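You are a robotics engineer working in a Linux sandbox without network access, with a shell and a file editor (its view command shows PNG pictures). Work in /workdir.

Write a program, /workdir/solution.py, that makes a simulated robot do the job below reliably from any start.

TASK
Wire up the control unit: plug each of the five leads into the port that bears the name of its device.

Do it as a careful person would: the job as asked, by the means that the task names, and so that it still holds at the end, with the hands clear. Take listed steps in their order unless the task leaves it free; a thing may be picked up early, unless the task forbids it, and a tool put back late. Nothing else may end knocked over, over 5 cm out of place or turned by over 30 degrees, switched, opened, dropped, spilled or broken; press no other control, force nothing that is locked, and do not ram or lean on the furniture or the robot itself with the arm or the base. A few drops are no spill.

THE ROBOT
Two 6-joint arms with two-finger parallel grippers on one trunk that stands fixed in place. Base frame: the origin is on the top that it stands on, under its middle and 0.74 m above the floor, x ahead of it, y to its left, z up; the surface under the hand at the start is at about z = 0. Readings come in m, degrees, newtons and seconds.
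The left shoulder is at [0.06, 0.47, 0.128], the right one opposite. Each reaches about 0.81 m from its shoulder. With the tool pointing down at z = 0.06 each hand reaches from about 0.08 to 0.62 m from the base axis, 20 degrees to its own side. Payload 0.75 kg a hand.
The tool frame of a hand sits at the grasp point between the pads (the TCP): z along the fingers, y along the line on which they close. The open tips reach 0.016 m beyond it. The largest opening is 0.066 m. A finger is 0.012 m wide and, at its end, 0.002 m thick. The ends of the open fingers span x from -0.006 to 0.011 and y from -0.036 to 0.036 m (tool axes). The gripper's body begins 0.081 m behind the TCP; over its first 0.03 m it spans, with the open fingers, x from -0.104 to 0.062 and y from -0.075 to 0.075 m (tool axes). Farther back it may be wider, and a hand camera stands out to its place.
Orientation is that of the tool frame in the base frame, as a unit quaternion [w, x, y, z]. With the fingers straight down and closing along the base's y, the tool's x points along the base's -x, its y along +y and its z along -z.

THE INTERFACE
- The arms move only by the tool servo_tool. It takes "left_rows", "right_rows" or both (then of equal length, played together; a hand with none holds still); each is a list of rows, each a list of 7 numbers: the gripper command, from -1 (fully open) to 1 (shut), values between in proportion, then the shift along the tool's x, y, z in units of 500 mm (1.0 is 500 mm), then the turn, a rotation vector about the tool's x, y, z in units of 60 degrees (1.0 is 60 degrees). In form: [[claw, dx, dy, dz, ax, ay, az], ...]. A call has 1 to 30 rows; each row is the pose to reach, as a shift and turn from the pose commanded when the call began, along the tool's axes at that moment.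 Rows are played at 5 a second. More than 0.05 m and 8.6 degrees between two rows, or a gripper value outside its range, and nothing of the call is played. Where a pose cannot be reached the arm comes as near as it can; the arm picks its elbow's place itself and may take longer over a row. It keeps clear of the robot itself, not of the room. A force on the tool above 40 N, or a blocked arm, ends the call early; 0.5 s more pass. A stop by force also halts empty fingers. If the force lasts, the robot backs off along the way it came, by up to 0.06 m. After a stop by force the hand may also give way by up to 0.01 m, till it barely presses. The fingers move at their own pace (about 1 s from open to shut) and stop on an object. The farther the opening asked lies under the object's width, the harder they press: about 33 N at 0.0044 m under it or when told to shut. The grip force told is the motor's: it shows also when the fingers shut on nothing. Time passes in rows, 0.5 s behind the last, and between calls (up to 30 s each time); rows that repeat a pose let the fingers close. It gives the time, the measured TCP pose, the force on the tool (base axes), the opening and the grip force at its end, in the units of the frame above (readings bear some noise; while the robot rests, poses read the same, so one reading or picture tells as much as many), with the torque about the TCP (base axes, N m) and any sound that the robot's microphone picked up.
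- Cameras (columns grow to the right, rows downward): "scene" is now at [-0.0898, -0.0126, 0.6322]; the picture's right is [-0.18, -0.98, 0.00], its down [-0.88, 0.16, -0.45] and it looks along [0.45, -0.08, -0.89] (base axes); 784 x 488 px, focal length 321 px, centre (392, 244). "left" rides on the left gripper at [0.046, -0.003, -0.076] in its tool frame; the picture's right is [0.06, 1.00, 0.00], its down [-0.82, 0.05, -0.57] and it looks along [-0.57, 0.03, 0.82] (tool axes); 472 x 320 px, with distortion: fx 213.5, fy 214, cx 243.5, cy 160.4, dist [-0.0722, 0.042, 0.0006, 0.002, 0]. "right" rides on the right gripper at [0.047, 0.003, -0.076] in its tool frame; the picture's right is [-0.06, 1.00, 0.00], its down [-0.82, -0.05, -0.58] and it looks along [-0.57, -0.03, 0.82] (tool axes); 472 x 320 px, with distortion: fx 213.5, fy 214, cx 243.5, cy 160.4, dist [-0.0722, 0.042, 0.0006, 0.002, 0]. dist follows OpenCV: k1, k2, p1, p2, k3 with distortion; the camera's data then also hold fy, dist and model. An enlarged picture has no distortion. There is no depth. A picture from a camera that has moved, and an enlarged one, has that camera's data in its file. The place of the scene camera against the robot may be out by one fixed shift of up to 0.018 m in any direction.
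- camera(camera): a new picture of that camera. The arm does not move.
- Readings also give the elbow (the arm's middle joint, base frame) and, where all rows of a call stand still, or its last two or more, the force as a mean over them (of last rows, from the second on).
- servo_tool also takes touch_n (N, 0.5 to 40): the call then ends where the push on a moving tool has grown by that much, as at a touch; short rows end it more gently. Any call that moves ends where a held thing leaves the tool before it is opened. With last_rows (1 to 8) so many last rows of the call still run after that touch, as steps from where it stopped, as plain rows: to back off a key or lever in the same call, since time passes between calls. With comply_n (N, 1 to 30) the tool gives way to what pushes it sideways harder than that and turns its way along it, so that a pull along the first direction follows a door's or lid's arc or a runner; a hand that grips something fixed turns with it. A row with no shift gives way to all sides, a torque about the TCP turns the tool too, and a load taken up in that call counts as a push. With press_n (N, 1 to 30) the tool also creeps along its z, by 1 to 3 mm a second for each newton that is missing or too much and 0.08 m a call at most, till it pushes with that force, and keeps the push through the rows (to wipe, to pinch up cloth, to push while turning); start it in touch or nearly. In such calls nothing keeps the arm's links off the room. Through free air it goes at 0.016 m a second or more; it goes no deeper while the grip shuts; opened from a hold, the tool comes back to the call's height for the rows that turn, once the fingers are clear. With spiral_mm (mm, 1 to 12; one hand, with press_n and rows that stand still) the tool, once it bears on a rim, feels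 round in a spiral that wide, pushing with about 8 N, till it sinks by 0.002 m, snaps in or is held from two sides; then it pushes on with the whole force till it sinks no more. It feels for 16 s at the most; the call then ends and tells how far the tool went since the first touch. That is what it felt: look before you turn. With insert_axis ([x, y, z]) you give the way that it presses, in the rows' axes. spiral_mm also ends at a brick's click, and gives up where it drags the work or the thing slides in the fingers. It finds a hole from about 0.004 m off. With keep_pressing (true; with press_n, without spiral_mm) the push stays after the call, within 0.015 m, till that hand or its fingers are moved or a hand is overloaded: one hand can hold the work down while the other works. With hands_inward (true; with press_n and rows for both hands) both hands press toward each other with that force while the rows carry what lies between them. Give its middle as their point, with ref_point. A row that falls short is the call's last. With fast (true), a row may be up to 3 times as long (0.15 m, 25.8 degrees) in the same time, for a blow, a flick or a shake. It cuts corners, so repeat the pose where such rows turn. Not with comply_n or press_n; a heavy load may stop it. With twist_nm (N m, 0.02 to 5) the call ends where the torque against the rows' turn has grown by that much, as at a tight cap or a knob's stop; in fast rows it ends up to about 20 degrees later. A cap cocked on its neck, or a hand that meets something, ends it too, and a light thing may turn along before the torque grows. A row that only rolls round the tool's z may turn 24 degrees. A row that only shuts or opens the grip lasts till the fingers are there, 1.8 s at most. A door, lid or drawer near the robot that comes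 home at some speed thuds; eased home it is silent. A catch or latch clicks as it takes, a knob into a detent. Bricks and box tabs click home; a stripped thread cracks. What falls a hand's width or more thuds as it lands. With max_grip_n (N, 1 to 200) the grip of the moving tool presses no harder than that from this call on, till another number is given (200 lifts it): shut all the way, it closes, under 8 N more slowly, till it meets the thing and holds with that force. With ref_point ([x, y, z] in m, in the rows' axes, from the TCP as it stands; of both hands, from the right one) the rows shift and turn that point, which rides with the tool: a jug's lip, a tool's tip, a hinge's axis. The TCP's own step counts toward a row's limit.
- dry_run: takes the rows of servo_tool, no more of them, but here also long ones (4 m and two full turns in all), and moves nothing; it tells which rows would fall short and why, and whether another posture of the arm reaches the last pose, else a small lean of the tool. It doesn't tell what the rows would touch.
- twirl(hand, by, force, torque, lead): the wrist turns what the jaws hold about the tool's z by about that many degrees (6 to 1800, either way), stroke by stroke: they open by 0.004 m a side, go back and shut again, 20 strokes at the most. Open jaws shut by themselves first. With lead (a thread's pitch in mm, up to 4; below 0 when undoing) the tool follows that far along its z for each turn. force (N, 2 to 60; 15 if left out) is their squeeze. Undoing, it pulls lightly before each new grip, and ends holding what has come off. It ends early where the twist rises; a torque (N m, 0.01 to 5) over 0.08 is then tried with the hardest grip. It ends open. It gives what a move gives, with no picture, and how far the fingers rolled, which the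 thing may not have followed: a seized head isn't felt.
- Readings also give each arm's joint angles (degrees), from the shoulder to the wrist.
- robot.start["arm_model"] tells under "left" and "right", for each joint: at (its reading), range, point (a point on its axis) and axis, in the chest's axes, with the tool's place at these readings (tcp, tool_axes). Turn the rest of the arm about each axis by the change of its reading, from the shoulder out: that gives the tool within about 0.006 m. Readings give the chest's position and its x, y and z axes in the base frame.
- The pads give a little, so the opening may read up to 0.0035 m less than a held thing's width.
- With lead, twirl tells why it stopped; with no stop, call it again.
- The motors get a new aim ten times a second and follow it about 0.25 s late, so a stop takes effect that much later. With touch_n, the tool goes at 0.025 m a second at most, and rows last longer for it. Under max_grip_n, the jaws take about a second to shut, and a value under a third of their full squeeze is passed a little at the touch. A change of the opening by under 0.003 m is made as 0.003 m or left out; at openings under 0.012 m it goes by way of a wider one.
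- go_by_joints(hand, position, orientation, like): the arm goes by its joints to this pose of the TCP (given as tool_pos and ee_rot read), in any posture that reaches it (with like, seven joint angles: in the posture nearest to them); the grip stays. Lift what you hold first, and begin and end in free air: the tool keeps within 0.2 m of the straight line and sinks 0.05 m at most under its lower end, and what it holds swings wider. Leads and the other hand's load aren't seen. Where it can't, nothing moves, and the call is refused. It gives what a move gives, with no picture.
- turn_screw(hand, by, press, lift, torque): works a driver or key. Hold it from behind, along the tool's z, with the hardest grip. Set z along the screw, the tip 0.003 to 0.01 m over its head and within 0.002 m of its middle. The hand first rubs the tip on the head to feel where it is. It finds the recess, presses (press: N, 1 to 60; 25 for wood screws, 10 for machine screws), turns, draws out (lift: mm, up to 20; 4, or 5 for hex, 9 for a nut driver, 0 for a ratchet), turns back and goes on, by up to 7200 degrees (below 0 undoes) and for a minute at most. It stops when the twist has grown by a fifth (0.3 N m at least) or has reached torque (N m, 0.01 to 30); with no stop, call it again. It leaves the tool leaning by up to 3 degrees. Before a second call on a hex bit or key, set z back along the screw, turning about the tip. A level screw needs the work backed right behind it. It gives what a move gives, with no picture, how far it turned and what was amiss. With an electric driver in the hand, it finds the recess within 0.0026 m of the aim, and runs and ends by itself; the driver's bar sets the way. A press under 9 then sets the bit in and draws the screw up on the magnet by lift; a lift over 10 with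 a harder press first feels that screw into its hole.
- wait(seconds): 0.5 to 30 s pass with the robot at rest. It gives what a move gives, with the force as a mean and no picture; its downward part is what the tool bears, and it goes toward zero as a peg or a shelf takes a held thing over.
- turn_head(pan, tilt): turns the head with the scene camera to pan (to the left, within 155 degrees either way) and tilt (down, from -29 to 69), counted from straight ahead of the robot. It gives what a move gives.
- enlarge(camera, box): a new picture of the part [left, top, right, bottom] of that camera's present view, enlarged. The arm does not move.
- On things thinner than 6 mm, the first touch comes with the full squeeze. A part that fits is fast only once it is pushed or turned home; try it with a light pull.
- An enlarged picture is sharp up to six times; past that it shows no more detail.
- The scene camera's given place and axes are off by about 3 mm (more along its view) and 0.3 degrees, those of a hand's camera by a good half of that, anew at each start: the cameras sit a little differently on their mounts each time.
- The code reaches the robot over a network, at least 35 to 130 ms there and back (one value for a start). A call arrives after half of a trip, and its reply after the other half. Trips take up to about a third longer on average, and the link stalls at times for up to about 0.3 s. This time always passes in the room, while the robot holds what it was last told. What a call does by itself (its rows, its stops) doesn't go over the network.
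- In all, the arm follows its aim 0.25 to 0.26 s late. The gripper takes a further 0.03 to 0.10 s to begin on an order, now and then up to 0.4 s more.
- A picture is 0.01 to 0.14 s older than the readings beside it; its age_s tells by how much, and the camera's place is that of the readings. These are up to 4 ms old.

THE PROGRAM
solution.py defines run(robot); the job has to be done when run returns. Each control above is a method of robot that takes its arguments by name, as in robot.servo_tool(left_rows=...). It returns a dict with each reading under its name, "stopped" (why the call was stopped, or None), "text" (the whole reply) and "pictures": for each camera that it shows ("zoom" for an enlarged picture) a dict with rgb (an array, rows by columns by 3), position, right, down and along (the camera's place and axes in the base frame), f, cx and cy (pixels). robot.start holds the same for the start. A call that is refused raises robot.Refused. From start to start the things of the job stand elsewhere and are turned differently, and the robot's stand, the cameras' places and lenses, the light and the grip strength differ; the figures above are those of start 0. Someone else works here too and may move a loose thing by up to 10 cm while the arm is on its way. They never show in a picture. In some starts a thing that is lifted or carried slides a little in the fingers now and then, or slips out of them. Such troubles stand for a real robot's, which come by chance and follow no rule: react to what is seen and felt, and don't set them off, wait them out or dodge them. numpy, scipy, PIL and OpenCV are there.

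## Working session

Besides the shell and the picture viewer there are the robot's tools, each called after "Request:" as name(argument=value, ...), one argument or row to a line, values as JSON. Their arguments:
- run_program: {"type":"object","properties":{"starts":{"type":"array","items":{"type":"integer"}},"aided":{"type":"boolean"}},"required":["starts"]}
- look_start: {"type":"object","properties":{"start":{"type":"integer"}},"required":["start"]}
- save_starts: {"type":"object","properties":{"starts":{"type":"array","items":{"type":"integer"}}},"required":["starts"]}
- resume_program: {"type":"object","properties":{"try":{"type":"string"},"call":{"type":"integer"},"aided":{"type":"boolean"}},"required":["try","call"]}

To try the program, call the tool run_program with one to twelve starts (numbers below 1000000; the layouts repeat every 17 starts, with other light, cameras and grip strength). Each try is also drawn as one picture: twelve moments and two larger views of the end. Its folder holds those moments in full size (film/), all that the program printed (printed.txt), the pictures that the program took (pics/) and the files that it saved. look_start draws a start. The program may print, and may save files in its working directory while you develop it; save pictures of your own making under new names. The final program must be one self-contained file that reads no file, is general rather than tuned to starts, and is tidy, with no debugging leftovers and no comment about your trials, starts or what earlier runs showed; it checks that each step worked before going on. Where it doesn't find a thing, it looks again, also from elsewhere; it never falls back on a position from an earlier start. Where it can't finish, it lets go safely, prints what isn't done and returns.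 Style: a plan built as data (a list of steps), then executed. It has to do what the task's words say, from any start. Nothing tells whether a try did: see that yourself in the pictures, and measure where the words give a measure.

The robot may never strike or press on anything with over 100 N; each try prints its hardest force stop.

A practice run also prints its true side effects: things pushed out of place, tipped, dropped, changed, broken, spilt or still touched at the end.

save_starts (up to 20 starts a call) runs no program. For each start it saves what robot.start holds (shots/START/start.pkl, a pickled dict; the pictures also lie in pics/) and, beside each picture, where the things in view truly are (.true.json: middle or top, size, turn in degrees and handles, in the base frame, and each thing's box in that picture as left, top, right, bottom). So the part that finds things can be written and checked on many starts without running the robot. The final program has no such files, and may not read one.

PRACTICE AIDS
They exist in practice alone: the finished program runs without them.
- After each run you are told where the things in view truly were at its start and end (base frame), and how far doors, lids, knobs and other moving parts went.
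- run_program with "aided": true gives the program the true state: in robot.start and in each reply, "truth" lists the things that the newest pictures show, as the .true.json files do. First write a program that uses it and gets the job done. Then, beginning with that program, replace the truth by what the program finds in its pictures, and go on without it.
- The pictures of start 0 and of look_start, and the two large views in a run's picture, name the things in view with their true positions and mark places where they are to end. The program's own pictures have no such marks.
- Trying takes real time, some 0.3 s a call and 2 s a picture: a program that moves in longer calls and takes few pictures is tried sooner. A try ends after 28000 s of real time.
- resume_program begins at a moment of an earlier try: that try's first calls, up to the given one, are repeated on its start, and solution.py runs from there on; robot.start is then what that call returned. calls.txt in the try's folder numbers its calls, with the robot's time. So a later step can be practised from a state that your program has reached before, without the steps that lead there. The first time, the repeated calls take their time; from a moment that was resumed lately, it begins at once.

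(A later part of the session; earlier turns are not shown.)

```bash
cd /workdir && ls && cat build.sh && wc -l src/*.py solution.py && cat src/h_plan.py
```

```text
build.sh
dev.py
dv.py
e1.py
e2.py
e3.py
e4.py
e5.py
ed.py
exp.py
faults.py
good_016.py
insp.pkl
insp.py
lay.py
lib0.py
lying_017.pkl
mkset.py
mont.py
pics
pics.py
plot.py
runs
shots
show.py
snaps.py
solution.py
src
src_016
src_old
start0
t1.py
t10.py
t11.py
t12.py
t13.py
t14.py
t15.py
t16.py
t17.py
t18.py
t19.py
t2.py
t20.py
t21.py
t22.py
t23.py
t3.py
t30.py
t31.py
t32.py
t33.py
t34.py
t35.py
t36.py
t37.py
t38.py
t39.py
t4.py
t40.py
t41.py
t42.py
t43.py
t44.py
t5.py
t6.py
t7.py
t8.py
t9.py
top.npy
units.pkl
view
vis.py
#!/bin/bash
cd /workdir
if [ "$1" = final ]; then cat src/[a-y]_*.py | grep -v '#dbg$' > solution.py; else cat src/[a-z]_*.py > solution.py; fi
python3 -c "import ast;ast.parse(open('/workdir/solution.py').read())" && wc -l solution.py
   217 src/a_geo.py
    90 src/b_panel.py
   207 src/c_plug.py
    84 src/d_names.py
   184 src/e_arm.py
   206 src/f_bench.py
   421 src/g_wiring.py
    68 src/h_plan.py
    24 src/z_dbg.py
  1501 solution.py
  3002 total
# ---------------------------------------------------------------- the plan

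Step = namedtuple("Step", "action recovery lead")
MOST_PLANS, MOST_SETBACKS = 25, 7


def survey_plan(bench):
    actions = [bench.clear_view, bench.find_unit, bench.read_labels, bench.match_leads]
    return [Step(action, [bench.clear_view], None) for action in actions]


def wiring_plan(bench, jobs):
    """The steps that remain; a lead that keeps giving trouble is put off, and at last given up."""
    plan = []
    for job in sorted(jobs, key=lambda job: job.lead.setbacks // 3):
        lead = job.lead
        if lead.plugged or lead.setbacks >= MOST_SETBACKS:
            continue
        if lead.depth is None:
            actions = [job.find, job.lay_out, job.pick, job.carry, job.line_up, job.enter]
        elif job.jammed:
            actions = [job.return_to_port, job.regrip, job.pull_out, job.line_up, job.enter]
        else:
            actions = [job.return_to_port, job.regrip]
        actions += [job.seat, job.withdraw, bench.inspect]
        plan += [Step(action, [job.let_go, bench.inspect], lead) for action in actions]
    return plan


def subject(lead):
    return f"the lead for port {lead.port + 1} from the right" if lead else "the first look"


def succeeds(action, lead):
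    try:
        log('--', lead.port if lead else '', action.__name__, NCALL[0], LINK[0].readings['time'])  #dbg
        action()
    except Trouble as trouble:
        print(f"Trouble with {subject(lead)}: {trouble}.")
        log('TROUBLE', trouble)  #dbg
        return False
    return True


def execute(plan):
    """Take the steps in turn, up to the first that fails; tells whether none did."""
    for step in plan:
        if not succeeds(step.action, step.lead):
            for action in step.recovery:
                any(succeeds(action, step.lead) for _ in range(3))
            if step.lead:
                step.lead.setbacks += 1
            return False
    return True


def run(robot):
    bench = Bench(robot)
    any(execute(survey_plan(bench)) for _ in range(3))
    jobs = [Wiring(bench, lead) for lead in bench.leads]
    for _ in range(MOST_PLANS):
        execute(wiring_plan(bench, jobs))
    if not bench.leads:
        print("Not done: no lead is plugged in.")
    for lead in bench.leads:
        if not lead.plugged:
            print(f"Not done: {subject(lead)} is not plugged in.")
    bench.snapshot()  #dbg
```

```bash
cd /workdir && cat src/g_wiring.py
```

```text
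# ---------------------------------------------------------------- wiring one lead

# The hand's poses in the frame of a lying plug. To be plugged in, it is taken from behind with the camera
# straight above it; one that lies awkwardly is first taken from above and laid down afresh.
GRASP = tool_pose([-9 * MM, 0, 5.8 * MM], 0, 38 * DEG, np.pi)
TOP_GRASPS = [tool_pose([0, 0, 8 * MM], 0, tilt * DEG, roll) for tilt in (0, 18, -18, 35, -35) for roll in (np.pi, 0)]
OPENING = 35 * MM
STAND_OFF = 60 * MM
PANEL_SIGMA = np.repeat([8 * MM, 3 * DEG], 3)
# The pushes that seat a plug, as newtons and degrees of wiggle about the unit's axes.
PUSHES = [(force, (0, 0, 5)) for force in (9, 12, 15, 18)] + [(force, (0, 2, 7)) for force in (20, 23, 26)]

Stance = namedtuple("Stance", "arm heading cost")


def strain(joints):
    """How near a posture is to a stretched elbow or a straight wrist."""
    return (max(0, 65 * DEG - joints[2]) / (15 * DEG)) ** 2 + (max(0, 40 * DEG - joints[4]) / (8 * DEG)) ** 2


def raised(pose, height):
    return shift(height * UP) @ pose


class Wiring:
    """The steps that take one lead's plug from where it lies into its port."""

    def __init__(self, bench, lead):
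        self.bench, self.lead = bench, lead
        self.sighting = self.arm = self.heading = None
        self.way = []  # the postures through which the plug was carried, the first being where it can be let go
        self.at_port = self.jammed = False
        self.jams = 0
        self.tip = self.axis = self.panel = None  # the held plug and the unit, in the frame of the hand's camera
        self.seen_from = None

    # ------------------------------------------------ picking up

    def find(self):
        self.sighting = self.bench.find_plug(self.lead)

    def over_port(self, arm, heading, height, back=0.0, aside=0.0):
        """The hand's pose when the plug points down from a height over its port, or from near there."""
        middle = apply(self.bench.unit, port_centre(self.lead.port) + [-back, aside, height + TIP_TO_MIDDLE])
        return frame(turn(heading * UP) @ turn(np.pi / 2 * LEFT) @ turn(np.pi * AHEAD), middle + arm.offset) @ GRASP

    def stances(self, plug):
        """The arms that can take a plug lying like this into its port, with their headings and strain there."""
        place = inv(self.bench.unit) @ plug
        if place[0, 3] > -0.05 or abs(heading_of(place[:3, 0])) > 70 * DEG:
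            return []
        stances = []
        for arm in self.bench.arms:
            grasp = shift(arm.offset) @ plug @ GRASP
            taking = arm.reach(grasp, GRASPING, raised(grasp, 0.12))
            for slant in np.arange(-25, 26, 5) * DEG if taking else ():
                heading = self.bench.heading + slant
                low, high = self.over_port(arm, heading, -0.015), self.over_port(arm, heading, 0.08, STAND_OFF)
                if plugging := arm.reach(low, PLUGGING, high):
                    cost = max(map(strain, taking)) + max(map(strain, plugging)) + (slant / (15 * DEG)) ** 2
                    stances.append(Stance(arm, heading, cost))
        return [stance for stance in stances if stance.cost < 14]

    def lay_out(self):
        """See to it that the plug lies so that an arm can plug it in, and choose that arm."""
        if not self.stances(self.sighting.pose):
            self.lay_afresh()
            self.find()
        stances = self.stances(self.sighting.pose)
        if not stances:
            raise Trouble("neither arm can take its plug to the port")
        self.arm, self.heading, _ = min(stances, key=lambda stance: stance.cost)
        log('arm', self.arm.side, _, (self.heading - self.bench.heading) / DEG, self.arm.offset * 1000)  #dbg

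    def lay_afresh(self):
        bench, plug = self.bench, self.sighting.pose
        others = [other.last[:3, 3] for other in bench.loose if other is not self.lead]
        spots = [level_frame(self.lead.home[:3, 3], bench.heading) @ shift([-back, aside, 0])
                 for back in (0, 0.04) for aside in (0, 0.05, -0.05, 0.1, -0.1)]
        spots = [spot for spot in spots if all(norm(spot[:3, 3] - other) > 45 * MM for other in others)]
        for spot in filter(self.stances, spots):
            for arm in sorted(bench.arms, key=lambda arm: norm(plug[:3, 3] - arm.pivots[0])):
                for grasp in TOP_GRASPS:
                    taking, laying = (shift(arm.offset) @ pose @ grasp for pose in (plug, spot))
                    start, end = (arm.reach(pose, UPRIGHT, raised(pose, 0.07)) for pose in (taking, laying))
                    if start and end and abs(start[0][5] - end[0][5]) < 220 * DEG:
                        self.arm = arm
                        self.take(grasp, start[0], 0.07)
                        arm.swing(end[1], pace=0.6)
                        self.way = end
                        self.lead.last = spot
                        return self.let_go()
        raise Trouble("neither arm can reach its plug")

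    def spot_from_hand(self, expected):
        """The plug's pose as the arm reads it, if the hand's camera finds it near where it is expected."""
        arm, bench = self.arm, self.bench
        view = arm.look_at(corners(inv(arm.pose) @ expected, 0.06, 0.07))
        rivals = [other.tint for other in bench.loose if other is not self.lead]
        sightings = distinct(spot_plugs(view, raised(expected, -BODY_RADIUS), (0.08, 0.08), 6 * MM))
        log('near', [((s.pose[:3, 3] - expected[:3, 3]) * 1000, s.tint, s.quality) for s in sightings if s.quality > 0.5])  #dbg
        for pose, tint, quality in sorted(sightings, key=lambda s: tint_gap(s.tint, self.sighting.tint) - s.quality):
            in_place = distance(pose, expected) < 40 * MM and norm(gap(expected, pose)[3:]) < 25 * DEG
            limit = min([0.6] + [tint_gap(tint, rival) + 0.08 for rival in rivals])
            if quality > 0.55 and in_place and tint_gap(tint, self.sighting.tint) < limit:
                self.lead.last = self.sighting.pose
                bench.unconfirmed = [other for other in bench.unconfirmed if not alike(other, self.lead.last)]
                return pose
        raise Trouble("its plug is not where it was seen")

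    def follow(self, plug):
        """The pose of the lying plug after a new look from the hand."""
        arm = self.arm
        view = arm.look_at(corners(inv(arm.pose) @ plug, 0.042, 0.025))
        guess = inv(view.pose) @ plug
        sigma = np.array([3 * MM, 3 * MM, 4 * MM, 0.05, 0.06])
        tip, axis, share = search_plug(view, apply(guess, TIP_TO_MIDDLE * AHEAD), guess[:3, 0], sigma)
        log('  follow', share)  #dbg
        if share < 0.5:
            raise Trouble("its plug went out of sight under the hand")
        return level_frame(apply(view.pose, tip - TIP_TO_MIDDLE * axis), heading_of(view.pose[:3, :3] @ axis))

    def approach(self, plug, pose, height):
        """Move the hand to a height over a pose in the plug's frame; gives the plug and the hand's miss anew."""
        self.arm.correct(raised(plug @ pose, height))
        plug = self.follow(plug)
        log(' down', (apply(inv(plug), self.arm.pose[:3, 3]) - pose[:3, 3]) * 1000, 'z', plug[2, 3] * 1000, self.arm.reading('ft_force'))  #dbg
        return plug, apply(inv(plug), self.arm.pose[:3, 3]) - pose[:3, 3]

    def descend(self, plug, pose, heights):
        """Approach through these heights, unless the fingers meet the table first."""
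        for height in heights:
            plug, miss = self.approach(plug, pose, height)
            if height < 15 * MM and miss[2] > height + MM and self.arm.reading("ft_force")[2] > 5:
                self.arm.relax()
                break
        return plug, miss

    def take(self, grasp, posture, lift, run_up=0.0):
        """Lower the hand by sight, run the fingers up along the plug to clear it of leads, grip it and lift it."""
        arm = self.arm
        plug, landing = shift(arm.offset) @ self.sighting.pose, shift(-run_up * AHEAD) @ grasp
        arm.set_opening(OPENING)
        arm.swing(*(arm.solve(raised(plug @ landing, height), posture) for height in (lift, 0.06)))
        plug = self.follow(self.spot_from_hand(plug))
        plug, miss = self.descend(plug, landing, np.array([24, 11, 4]) * MM)
        skim = np.clip(miss[2] + MM, 5 * MM, 9 * MM)
        for _ in range(4):
            plug, miss = self.approach(plug, grasp, skim)
            if norm(miss[:2]) < 3 * MM:
                break
        plug, miss = self.descend(plug, grasp, np.array([1.5, -1.5]) * MM)
        if np.any(abs(miss) > np.array([5, 7, 8]) * MM):
            raise Trouble("the fingers do not get down beside its plug")
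        if not arm.offset.any():
            arm.offset = (plug - self.sighting.pose)[:3, 3]
        arm.grip(0)
        log(' shut', arm.reading('grip_width') * 1000, arm.reading('finger_force'), arm.reading('ft_force'))  #dbg
        self.check_hold()
        self.way = [arm.joints, arm.solve(raised(arm.pose, lift), arm.joints)]
        arm.slide(raised(arm.pose, lift), pace=0.7)
        self.check_hold()

    def check_hold(self):
        if not self.arm.holding:
            raise Trouble("the fingers do not hold its plug, or not that alone")

    def pick(self):
        self.take(GRASP, GRASPING, 0.11, (18 * MM, 0.0)[self.lead.setbacks % 2])

    # ------------------------------------------------ carrying

    @property
    def lane(self):
        """How far to the left of its port the plug comes in: away from its neighbours, and further out after a jam."""
        taken = [other.port for other in self.bench.leads if other.depth]
        away = (self.lead.port - 1 in taken) - (self.lead.port + 1 in taken)
        return -40 * MM * (away or 1) * (-1) ** self.jams if self.jams else 12 * MM * away

    def in_lane(self, back):
        return self.arm.solve(self.over_port(self.arm, self.heading, 0.065, back, self.lane), PLUGGING)

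    def carry(self):
        """Stand the plug up well before its port, turning the hand while it hangs so that the lead stays under it."""
        arm = self.arm
        point = self.bench.on_table(-0.15, port_centre(self.lead.port)[1])[:3, 3] + 0.15 * UP
        outward = (point - arm.pivots[0]) * [1, 1, 0]
        point -= max(0, norm(outward) - 0.54) * unit(outward)
        lean = nudge(np.r_[0, 0, 0, 12 * DEG * np.cross(unit(outward), UP)], point)
        way = [arm.solve(lean @ tool_pose(point, heading_of(self.lead.last[:3, 0]), 0, np.pi), UPRIGHT - 2 * ROLL),
               arm.solve(lean @ tool_pose(point, self.heading), UPRIGHT + ROLL), self.in_lane(2 * STAND_OFF)]
        arm.swing(*way)
        self.way += way
        self.check_hold()

    def line_up(self):
        """Come straight in between the other leads, and see how the plug sits and where the port is."""
        self.at_port, self.lead.stance = True, (self.arm, self.heading)
        self.arm.swing(self.in_lane(2 * STAND_OFF), self.in_lane(STAND_OFF), pace=0.6)
        self.check_hold()
        self.bench.snapshot()  #dbg
        meant = self.expect_plug()
        self.measure_plug(self.wide_view())
        slid = apply(inv(meant), self.tip - TIP_TO_MIDDLE * self.axis)
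        log(' slid', slid * 1000)  #dbg
        if abs(slid[0]) > 10 * MM or abs(slid[2]) > 7 * MM or self.axis @ meant[:3, 0] < np.cos(18 * DEG):
            raise Trouble("its plug has slid too far in the fingers")
        self.find_port()

    def expect_plug(self):
        """Take the plug to be where it is meant to sit in the fingers, and give that pose."""
        meant = inv(GRASP @ self.arm.mount)
        self.tip, self.axis = apply(meant, TIP_TO_MIDDLE * AHEAD), meant[:3, 0]
        return meant

    def find_port(self):
        """Find the unit by the hand's camera; where too little of it shows, look again from a little aside."""
        arm, bench, port = self.arm, self.bench, port_centre(self.lead.port)
        for aside in (-15 * MM, 30 * MM, None):
            view = self.wide_view()
            guess = inv(view.pose) @ shift(arm.offset) @ bench.unit
            try:
                self.panel, _ = recognise_panel([view], guess, apply(guess, port), PANEL_SIGMA, bench.names)
                break
            except Trouble:
                if aside is None:
                    raise
                arm.correct(shift(aside * bench.unit[:3, 1] - 8 * MM * UP) @ arm.pose)
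        self.seen_from = view.pose
        log(' offset', arm.offset * 1000, (apply(view.pose @ self.panel, port) - apply(bench.unit, port)) * 1000, gap(guess, self.panel)[3:] / DEG, _.sum())  #dbg
        arm.offset = apply(view.pose @ self.panel, port) - apply(bench.unit, port)

    # ------------------------------------------------ plugging in

    def wide_view(self):
        return self.arm.look_at(corners(inv(GRASP), 0.06, 0.1))

    def measure_plug(self, view):
        """Find anew just how the plug sits in the fingers."""
        arm = self.arm
        tip, axis, _ = search_plug(view, self.tip, self.axis, np.array([6 * MM, 2 * MM, 4 * MM, 0.03, 0.12]))
        ends = [arm.look_at(apply(arm.mount, corners(shift(tip - back * axis), 0.009, 0.009))) for back in (6 * MM, 48 * MM)]
        self.tip, self.axis, share = fit_held_plug(ends, tip, axis)
        log('  held', self.tip * 1000, self.axis[[0, 2]] / DEG, share)  #dbg
        if share < 0.5:
            raise Trouble("its plug cannot be made out in the fingers")

    def look_at_panel(self):
        view = self.wide_view()
        guess = inv(view.pose) @ self.seen_from @ self.panel
        port = apply(guess, port_centre(self.lead.port))
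        self.panel, shares = fit_panel([view], guess, port, PANEL_SIGMA)
        if shares.sum() < 1.1:
            self.panel, shares = recognise_panel([view], guess, port, PANEL_SIGMA, self.bench.names)
        self.seen_from = view.pose
        self.shares = shares  #dbg
        return view

    def look(self, closely=False):
        """Look at the plug and its port; a plug that has shifted in the air is measured anew."""
        self.check_hold()
        view = self.look_at_panel()
        tip, axis, share = fit_plug([view], self.tip, self.axis, np.array([3 * MM, 1 * MM, 0.03 * MM, 0.01, 0.001]))
        if closely or (self.miss[2] > 0 and (share < 0.7 or norm(tip - self.tip) > 0.8 * MM)):
            self.measure_plug(view)
        elif self.miss[2] < 0:
            self.tip, self.axis = tip, axis
        log('  tip', self.miss * 1000, 'dir', (self.axis @ self.panel[:3, :3])[:2] / DEG, 'cam', self.tip * 1000, share, 'rings', self.shares.sum(), 'F', self.arm.reading('ft_force'))  #dbg

    def gauge(self):
        """See how deep the plug stands in its port."""
        view = self.look_at_panel()
        depth = standing_depth(view, self.panel, self.lead.port)
        if depth is None:
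            if not self.arm.holding:
                self.lead.depth = None
            raise Trouble("its plug is not seen to stand in the port")
        self.tip = apply(self.panel, port_centre(self.lead.port) - depth * UP)
        self.lead.depth = depth if depth > STANDS else None
        log('  in', depth * 1000, 'dir', (self.axis @ self.panel[:3, :3])[:2] / DEG, 'cam', self.tip * 1000, 'rings', self.shares.sum(), 'F', self.arm.reading('ft_force'))  #dbg
        return depth

    @property
    def miss(self):
        """Where the plug's tip is from the middle of its port, in the unit's frame."""
        return apply(inv(self.panel), self.tip) - port_centre(self.lead.port)

    def steered(self, miss, wiggle=(0, 0, 0)):
        """The hand's pose that has the plug's tip at this miss and its axis upright, but for a wiggle."""
        axes = self.panel[:3, :3]
        step = np.r_[axes @ (miss - self.miss), np.cross(axes[:, 2], self.axis) + axes @ wiggle]
        return self.arm.pose @ self.arm.mount @ nudge(step, self.tip) @ inv(self.arm.mount)

    def guide(self, miss, closely=False):
        self.arm.correct(self.steered(miss))
        self.look(closely)

    def press(self, force, wiggle):
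        """Push the plug straight down; wiggling it keeps it from jamming."""
        arm = self.arm
        camera = arm.pose @ arm.mount
        goals = [self.steered(self.miss * UP, part * np.array(wiggle) * DEG) for part in (0, 1, -1, 0)]
        arm.push(goals, -force * (camera @ self.panel)[:3, 2], apply(camera, self.tip))
        log('  press', force, wiggle)  #dbg

    def enter(self):
        """Guide the tip into the port by sight; after landing on the rim, try again a little aside.

        It comes in low from the front, which sweeps aside the other leads instead of trapping them."""
        for part, height in ((1, 16 * MM), (0.8, 9 * MM), (0.35, 9 * MM)):
            self.guide(height * UP + part * (self.lane * LEFT - STAND_OFF * AHEAD))
        if self.jams:
            self.guide(9 * MM * UP - 0.4 * self.lane * LEFT)
        for aside in np.array([[0, 0, 0], [0, 0, 0], [1.4, 0, 0], [-1.4, 0, 0], [2.6, 0, 0], [-2.6, 0, 0]]) * MM:
            for height in np.array([8, 5, 2.5, 2.5, 2.5, 2.5]) * MM:
                self.guide(aside + height * UP)
                if self.miss[2] < 4 * MM and norm((self.miss - aside)[:2]) < 0.9 * MM:
                    break
            self.guide(aside - 3 * MM * UP)
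            if self.miss[2] > -2 * MM:
                self.press(5, (0, 0, 3))
                self.look()
            if self.miss[2] < -1.5 * MM and norm(self.miss[:2]) < 4 * MM:
                return
            self.guide(13 * MM * UP, closely=True)
        raise Trouble("its plug does not find the port")

    def seat(self):
        """Push the plug home and see that it stays there when let go."""
        log(' variant', self.jams, self.arm.side)  #dbg
        for force, wiggle in PUSHES:
            self.press(force, wiggle)
            if self.gauge() > SEATED + 0.4 * MM:
                break
        self.arm.relax()
        if self.lead.depth:
            self.arm.grip(OPENING)
            self.gauge()
        self.jammed = (self.lead.depth or 0) < LATCHES
        self.jams += self.jammed
        if not self.lead.plugged:
            raise Trouble("its plug does not go home")

    def pull_out(self):
        """Take a jammed plug out and well back, so that a lead that it has pinched can spring free."""
        self.arm.correct(self.steered(13 * MM * UP))
        self.look(closely=True)
        self.guide(13 * MM * UP)
        if self.miss[2] < 3 * MM:
            self.jammed = False
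            raise Trouble("its plug does not come out")
        self.lead.depth, self.jammed = None, False
        self.arm.correct(self.steered(16 * MM * UP - STAND_OFF * AHEAD))
        self.arm.slide(self.over_port(self.arm, self.heading, 0.065, 2 * STAND_OFF), pace=0.6)

    def regrip(self):
        """Bring the open fingers to their place on the standing plug, and shut them."""
        for _ in range(2):
            depth = self.gauge()
            self.expect_plug()
            self.arm.correct(self.steered(-depth * UP))
        self.arm.grip(0)
        self.check_hold()
        self.gauge()
        self.axis = -self.panel[:3, 2]

    def way_out(self, pose):
        """Poses that lead back from one at the port, low at first so as to pass under the lead."""
        forward = turn(self.heading * UP)[:, 0]
        return [shift(up * UP - back * forward) @ pose for back, up in ((0.03, 0.012), (0.06, 0.05), (0.09, 0.15))]

    def return_to_port(self):
        """Bring the open hand back to a plug that stands in its port."""
        self.arm, self.heading = self.lead.stance
        arm, depth = self.arm, self.lead.depth
        _, near, far = self.way_out(self.over_port(arm, self.heading, -depth))
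        arm.set_opening(OPENING)
        arm.swing(arm.solve(far, PLUGGING))
        self.at_port = True
        arm.slide(near, pace=0.6)
        self.expect_plug()
        self.find_port()
        arm.correct(self.way_out(self.steered(-depth * UP))[0])
        self.look_at_panel()
        arm.correct(self.steered(-depth * UP))

    # ------------------------------------------------ letting go

    def withdraw(self):
        self.arm.slide(*self.way_out(self.arm.pose), pace=0.6)
        self.at_port = False
        self.bench.park(self.arm)

    def lay_down(self):
        """Carry the plug back along its way, and lower it onto the table."""
        arm = self.arm
        if self.at_port:
            arm.relax()
            arm.correct(raised(arm.pose, 0.025))
        self.at_port = False
        arm.swing(*self.way[:0:-1])
        del self.way[1:]
        for height in (0.02, 0.002):
            arm.correct(raised(arm.forward(self.way[0])[0], height))

    def let_go(self):
        """End any step safely: lay down a plug that would not stand, open the hand and take it away."""
        arm = self.arm
        if arm is None:
            return
        if arm.holding and self.lead.depth is None:
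            self.lay_down()
        arm.relax()
        arm.grip(OPENING)
        if self.at_port:
            return self.withdraw()
        clear = raised(arm.pose, np.clip(0.15 - arm.pose[2, 3], 0, 0.12))
        arm.swing(*arm.reach(clear, arm.joints), pace=0.6)
        self.bench.park(arm)
```

```bash
cd /workdir && cat src/f_bench.py src/e_arm.py
```

```text
# ---------------------------------------------------------------- the bench

# Postures near which the arms work, as angles of the six joints.
UPRIGHT = np.array([55, 15, 75, 0, 90, 0]) * DEG
GRASPING = np.array([70, 28, 100, -50, 50, -75]) * DEG
PLUGGING = np.array([55, 28, 85, -56, 47, 95]) * DEG
ROLL = np.eye(6)[5]
# Depths of a plug in its port: from which on it stands by itself, may have latched, and is home.
STANDS, LATCHES, SEATED = 6 * MM, 10 * MM, 11.1 * MM


class Lead:
    """A lead's port, the tint of its plug, and where that is known to have lain first and last."""

    def __init__(self, port, sighting):
        self.port, self.tint, self.home, self.last = port, sighting.tint, sighting.pose, sighting.pose
        self.depth = None  # how deep the plug stands in its port
        self.stance = None  # the arm that has carried it there, and its heading
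        self.setbacks = 0

    @property
    def plugged(self):
        return self.depth is not None and self.depth > SEATED

    def claim(self, sighting):
        """How well a sighting suits this lead's plug."""
        return sighting.quality - 0.5 * tint_gap(sighting.tint, self.tint) + 0.1 * alike(sighting.pose, self.last)


def alike(a, b):
    return distance(a, b) < 10 * MM and norm(gap(a, b)[3:]) < 20 * DEG


def tint_gap(a, b):
    return norm(hue_stressed(a - b))


class Bench:
    """The robot and what it has learnt about the things before it; poses are as the head's camera sees them."""

    def __init__(self, robot):
        self.link = Link(robot)
        self.arms = [Arm(self.link, side) for side in ("left", "right")]
        self.head = self.panel = self.names = self.labels = None
        self.leads = []
        self.unconfirmed = []  # poses of plugs that a hand went for without finding them

    def park(self, arm):
        arm.swing(arm.solve(tool_pose([0.26, np.copysign(0.42, arm.pivots[0, 1]), 0.25], 0), UPRIGHT))
        arm.settle()

    def clear_view(self):
        for arm in self.arms:
            self.park(arm)

    def overview(self, points):
        """A picture from the head's camera that holds the points."""
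        view = self.link.enlarge("scene", apply(inv(self.head), points))
        view.pose = self.head
        return view

    def hover(self, arm, point):
        """Hold a hand's camera high above a point, with the fingers out of its way."""
        arm.set_opening(0)
        heading = heading_of(point - arm.pivots[0]) / 2
        for tilt in (15, 25, 35, 45):
            pose = tool_pose(np.zeros(3), heading, tilt * DEG, np.pi)
            pose[:3, 3] = point * [1, 1, 0] + 0.3 * UP - pose[:3, :3] @ arm.mount[:3, 3]
            if joints := arm.reach(pose, GRASPING):
                return arm.swing(*joints)
        raise Trouble(f"the {arm.side} hand cannot look from there")

    def find_unit(self):
        for pan, tilt in ((0, 55), (25, 50), (-25, 50)):
            self.link.call("turn_head", pan=pan, tilt=tilt)
            view = self.link.enlarge("scene", corners(shift(UP), 2, 2))
            self.head, rough = view.pose, spot_unit(view)
            view = self.overview(corners(rough @ shift(0.015 * AHEAD), 0.06, 0.17))
            guess = inv(self.head) @ rough
            panel, shares = fit_panel([view], guess, guess[:3, 3], np.repeat([10 * MM, 1 * DEG], 3))
            if shares.mean() > 0.6:
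                self.head = shift((UNIT_TOP - (self.head @ panel)[2, 3]) * UP) @ self.head
                self.panel, self.names = panel, port_names(view, panel)
                log('unit', self.unit[:3, 3] * 1000, self.heading / DEG, shares)  #dbg
                return
        raise Trouble("the control unit is not in sight")

    @property
    def heading(self):
        return heading_of((self.head @ self.panel)[:3, 0])

    @property
    def unit(self):
        return level_frame((self.head @ self.panel)[:3, 3], self.heading)

    def on_table(self, ahead, left):
        return self.unit @ shift([ahead, left, -UNIT_TOP])

    def label_views(self):
        """Pictures of the labels on either side, with the unit's pose in each: from the head, then from above."""
        for side in (1, -1):
            yield side, self.overview(corners(shift(0.03 * UP) @ self.on_table(0.05, side * 0.32), 0.05, 0.16)), self.panel
        for side, arm in ((-1, self.arms[1]), (1, self.arms[0])):
            try:
                self.hover(arm, self.on_table(0.04, side * 0.22)[:3, 3])
                in_hand = inv(arm.pose) @ self.unit
                views = [arm.look_at(corners(in_hand, 0.06, 0.3)), arm.look_at(corners(in_hand @ shift([0.02, side * 0.07, 0]), 0.05, 0.11))]
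                guess = inv(arm.mount) @ in_hand
                panel, _ = recognise_panel(views, guess, guess[:3, 3], np.repeat([15 * MM, 3 * DEG], 3), self.names)
                view = arm.look_at(corners(arm.mount @ panel @ shift([0.05, side * 0.32, -0.02]), 0.05, 0.15))
            except Trouble as trouble:
                print(f"No view of the labels from the {arm.side} hand: {trouble}")
                view = None
            self.park(arm)
            if view:
                yield side, view, panel

    def read_labels(self):
        labels = []
        for side, view, panel in self.label_views():
            labels += spot_labels(view, panel, side, self.names)
            self.labels = [label for label in settle_labels(labels) if label.score > 0.72]
            log('labels', [(l.port, l.score, l.place[:2] * 1000) for l in settle_labels(labels)])  #dbg
            if len(self.labels) == PORTS:
                break
        if len(self.labels) < PORTS - 1:
            raise Trouble("too few labels can be read")

    def plausible(self, sighting):
        """Whether a plug can be lying there: on the open table, or on the unit beside the standing ones."""
        ahead, left, up = place = apply(inv(self.unit), sighting.pose[:3, 3])
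        if up < 0:
            return ahead < -0.11 or (ahead < -0.04 and abs(left) < 0.17)
        standing = [port_centre(lead.port) for lead in self.leads if lead.depth]
        return -0.04 < ahead < 0.07 and abs(left) < 0.15 and all(norm(place - port) > 21 * MM for port in standing)

    def discounted(self, sighting):
        failures = sum(alike(sighting.pose, pose) for pose in self.unconfirmed)
        return sighting._replace(quality=sighting.quality - 0.07 * failures)

    def sightings(self, first):
        """What may be loose plugs, gathered look by look: from the head, then from the hands."""
        areas = [first, (self.on_table(-0.17, 0), (0.17, 0.3)), (self.unit @ shift(0.015 * AHEAD), (0.06, 0.16))]
        areas += [(self.on_table(ahead, left), (0.15, 0.18)) for ahead in (-0.06, -0.26) for left in (-0.28, 0, 0.28)]
        found = []
        for arm, (plane, half_size) in [(None, area) for area in areas] + list(zip(self.arms, areas[1:2] * 2)):
            if arm:
                self.hover(arm, plane[:3, 3])
                view = arm.look_at(corners(inv(arm.pose) @ shift(arm.offset) @ plane, *half_size))
                view.pose = shift(-arm.offset) @ view.pose
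                self.park(arm)
            else:
                view = self.overview(corners(plane, *half_size))
            found = distinct(found + [self.discounted(s) for s in spot_plugs(view, plane, half_size) if self.plausible(s)])
            yield found

    def match_leads(self):
        """Tell by the leads' colours which plug belongs to which device; shorter spans are to be wired first."""
        places = {label.port: label.place for label in self.labels}
        views = {side: self.overview(corners(self.on_table(-0.09, side * 0.32), 0.06, 0.17)) for side in (1, -1)}
        for sightings in self.sightings((self.on_table(-0.15, 0), (0.13, 0.23))):
            sightings = [sighting for sighting in sightings if sighting.quality > 0.55]
            if len(sightings) < PORTS:
                continue
            costs = np.tile([2 * max(0.68 - sighting.quality, 0.0) for sighting in sightings], (PORTS, 1))
            for port, place in places.items():
                costs[port] += lead_mismatch(views[np.sign(place[1])], self.panel, place, [s.tint for s in sightings])
            ports, chosen = linear_sum_assignment(costs)
            log('match', costs[:, chosen].round(2).tolist(), [(sightings[k].quality, sightings[k].tint) for k in chosen])  #dbg
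            if costs[ports, chosen].max() < 0.4:
                leads = [Lead(port, sightings[k]) for port, k in zip(ports, chosen)]
                self.leads = sorted(leads, key=lambda lead: norm(places.get(lead.port, LEFT) - port_centre(lead.port)))
                return
        raise Trouble("not every device's plug is in sight")

    @property
    def loose(self):
        return [lead for lead in self.leads if lead.depth is None]

    def find_plug(self, lead):
        """Look for a lead's plug until it is clearly seen; no sighting can stand for two loose plugs."""
        best = None
        for sightings in self.sightings((lead.last @ shift(-BODY_RADIUS * UP), (0.12, 0.15))):
            claims = np.array([[other.claim(sighting) for sighting in sightings] for other in self.loose])
            for row, column in zip(*linear_sum_assignment(np.maximum(claims, 0.4), maximize=True)):
                if self.loose[row] is lead and claims[row, column] > 0.4:
                    best = sightings[column]
            if best and lead.claim(best) > 0.6:
                break
        if not best:
            lead.depth = STANDS if lead.stance else None
            raise Trouble("its plug lies nowhere in sight")
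        log('plug', best.pose[:3, 3] * 1000, heading_of(best.pose[:3, 0]) / DEG, best.tint, best.quality, 'moved', distance(best.pose, lead.last) * 1000)  #dbg
        self.unconfirmed.append(best.pose)
        return best

    def inspect(self):
        """Check from the head which ports hold a plug; where that is unclear, what was believed stands."""
        view = self.overview(corners(self.unit @ shift(0.02 * UP), 0.04, 0.14, 0.03))
        for lead in self.leads:
            occupancy = port_occupancy(view, self.panel, lead.port)
            log('  taken', lead.port, occupancy)  #dbg
            if lead.stance and not -0.25 < occupancy < 0.05:
                lead.depth = (lead.depth or STANDS) if occupancy > 0 else None


# ---------------------------------------------------------------- the robot

class Link:
    """Calls the robot and keeps its latest readings."""

    def __init__(self, robot):
        self.robot, self.readings = robot, dict(robot.start)

    def call(self, control, **arguments):
        try:
            reply = getattr(self.robot, control)(**arguments)
        except self.robot.Refused as refusal:
            raise Trouble(f"{control} was refused: {refusal}") from refusal
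        self.readings.update(reply)
        return reply

    def enlarge(self, camera, points):
        """A picture of the part of a camera's view that holds the points, which are in the camera's frame."""
        lens = View(self.robot.start["pictures"][camera])
        pixels = lens.pixels(np.asarray(points))
        low, high = pixels.min(0), pixels.max(0)
        size = lens.size * np.clip(np.max((high - low) / lens.size), 1 / 6, 0.9)
        corner = np.clip((low + high - size) / 2, 0, lens.size - size)
        box = [int(edge) for edge in np.r_[corner, corner + size]]
        return View(self.call("enlarge", camera=camera, box=box)["pictures"]["zoom"])


def tool_pose(point, heading, tilt=0.0, roll=0.0):
    """A pose of the hand whose fingers lean from straight down toward the heading."""
    return frame(turn(heading * UP) @ turn((np.pi - tilt) * LEFT) @ turn(roll * UP), point)


class Arm:
    """One arm: its kinematics, the joint angles that it was last aimed at, and its moves."""

    JOINTS = [0, 1, 3, 4, 5, 6]
    # The joints are soft: the aim leads each by its sag, by its play in the way it moves, and by load over stiffness.
    SAG = np.array([0, -1.1, -0.48, -0.27, 0, 0]) * DEG
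    PLAY = np.array([0.1, 0.8, 0.35, 0.2, 0.21, 0.17]) * DEG
    STIFFNESS = np.array([250, 260, 260, 62, 145, 9.5])
    WIDEST = 66 * MM

    def __init__(self, link, side):
        self.link, self.side = link, side
        start = link.robot.start
        model = start["arm_model"][side]
        chest = frame(np.transpose(start["chest axes"]), start["chest position"])
        self.zero = np.array(model["at"])[self.JOINTS] * DEG
        self.limits = np.array(model["range"])[self.JOINTS].T * DEG
        self.pivots = apply(chest, model["point"])[self.JOINTS]
        self.axes = unit(np.array(model["axis"])[self.JOINTS] @ chest[:3, :3].T)
        self.tool = chest @ frame(Rotation.from_matrix(np.transpose(model["tool_axes"])).as_matrix(), model["tcp"])
        self.mount = inv(self.pose) @ View(start["pictures"][side]).pose
        self.aim, self.claw = self.joints, -1.0
        self.offset = np.zeros(3)  # from where the head's camera sees a thing to where this arm reads it

    def reading(self, name):
        return np.array(self.link.readings[f"{self.side}_{name}"])

    @property
    def pose(self):
        return frame(Rotation.from_quat(np.roll(self.reading("ee_rot"), -1)).as_matrix(), self.reading("tool_pos"))

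    @property
    def joints(self):
        read = self.reading("joint angles")[self.JOINTS] * DEG
        try:
            return self.solve(self.pose, read, margin=-5 * DEG)
        except Trouble:
            return read

    @property
    def holding(self):
        return self.claw == 1 and 12 * MM < self.reading("grip_width") < 20 * MM

    def forward(self, joints):
        """The hand's pose at these joint angles, and its Jacobian."""
        pose, pivots, axes = np.eye(4), [], []
        for pivot, axis, axes_turned in zip(self.pivots, self.axes, turn(self.axes * (joints - self.zero)[:, None])):
            pivots.append(apply(pose, pivot))
            axes.append(pose[:3, :3] @ axis)
            pose = pose @ frame(axes_turned, pivot - axes_turned @ pivot)
        pose = pose @ self.tool
        return pose, np.vstack([np.cross(axes, pose[:3, 3] - pivots).T, np.transpose(axes)])

    def solve(self, goal, joints, margin=3 * DEG):
        """The joint angles near the given ones that put the hand at the goal."""
        weight = np.repeat([1, 0.2], 3)
        for _ in range(60):
            pose, jacobian = self.forward(joints)
            error, jacobian = weight * gap(pose, goal), weight[:, None] * jacobian
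            if norm(error) < 2e-5:
                return joints
            step = np.linalg.solve(jacobian.T @ jacobian + 1e-5 * np.eye(6), jacobian.T @ error)
            joints = np.clip(joints + step * min(1, 0.4 / abs(step).max()),
                             self.limits[0] + margin, self.limits[1] - margin)
        raise Trouble(f"a pose is out of the {self.side} arm's reach")

    def reach(self, goal, joints, *further):
        """Like solve, for one pose after another; gives no postures if any is out of reach."""
        postures = []
        try:
            for pose in (goal, *further):
                postures.append(joints := self.solve(pose, joints))
        except Trouble:
            return []
        return postures

    def swing(self, *postures, pace=1.0):
        """Move through these joint angles, each joint at an even rate."""
        path = [self.aim]
        for goal in postures:
            start = path[-1]
            poses = [self.forward(joints)[0] for joints in np.linspace(start, goal, 9)]
            steps = np.array([gap(a, b) for a, b in zip(poses, poses[1:])])
            rows = 8 * max(norm(steps[:, :3], axis=1).max() / 0.04, norm(steps[:, 3:], axis=1).max() / (7.5 * DEG))
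            path += list(np.linspace(start, goal, int(rows / pace) + 2)[1:])
        for first in range(1, len(path), 30):
            self.play(path[first:first + 30])

    def slide(self, *goals, pace=1.0):
        """Move the hand through these poses along straight lines."""
        path = [self.aim]
        for goal in goals:
            start = self.forward(path[-1])[0]
            step = gap(start, goal)
            count = int(max(norm(step[:3]) / 0.038, norm(step[3:]) / (7 * DEG)) / pace) + 1
            for part in np.arange(1, count + 1) / count:
                path.append(self.solve(nudge(part * step, start[:3, 3]) @ start, path[-1]))
        self.swing(*path[1:])

    def correct(self, goal):
        """Shift the aim by as much as the hand is away from the goal, having taken up the joints' play."""
        joints = self.joints
        move = self.solve(goal, joints) - joints
        way = np.clip(move / (0.15 * DEG), -1, 1)
        slack = way * np.maximum(0.8 * self.PLAY - np.sign(way) * (self.aim - joints - self.SAG), 0)
        self.swing(self.aim + slack, self.aim + slack + move, pace=0.5)

    def push(self, goals, force, point):
        """Move the hand through these poses while it pushes with a force at a point."""
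        joints, aims = self.joints, []
        for goal in goals:
            before, joints = joints, self.solve(goal, joints)
            pose, jacobian = self.forward(joints)
            load = jacobian.T @ np.r_[force, np.cross(point - pose[:3, 3], force)] / self.STIFFNESS
            way = joints - before + np.linalg.solve(jacobian, np.r_[2 * MM * unit(force), 0, 0, 0])
            lead = self.SAG + load + self.PLAY * np.tanh(way / (0.3 * DEG))
            aims += [before + lead, joints + lead]
        self.swing(*aims, pace=0.4)

    def relax(self):
        """Stop pushing."""
        self.swing(self.joints + self.SAG)

    def play(self, path):
        start = inv(self.forward(self.aim)[0])
        moves = [start @ self.forward(joints)[0] for joints in path]
        rows = [np.r_[self.claw, move[:3, 3] / 0.5, turn_of(move[:3, :3]) / (60 * DEG)].tolist() for move in moves]
        reply = self.link.call("servo_tool", **{f"{self.side}_rows": rows})
        self.aim = self.joints if reply["stopped"] else path[-1]
        if reply["stopped"]:
            raise Trouble(f"the {self.side} arm was stopped: {reply['stopped']}")

    def settle(self):
        """Tell the robot the aim outright, so that moves counted from it do not drift."""
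        pose = self.forward(self.aim)[0]
        self.link.call("go_by_joints", hand=self.side, position=pose[:3, 3].tolist(),
                       orientation=np.roll(Rotation.from_matrix(pose[:3, :3]).as_quat(), 1).tolist(),
                       like=np.insert(self.aim / DEG, 2, 0).tolist())

    def set_opening(self, width):
        """The fingers go to this width with the next move."""
        self.claw = float(np.clip(1 - 2 * width / self.WIDEST, -1, 1))

    def grip(self, width):
        self.set_opening(width)
        self.play([self.aim])

    def look_at(self, points):
        """A picture from the hand's camera that holds the points, which are in the hand's frame."""
        return self.link.enlarge(self.side, apply(inv(self.mount), points))
```

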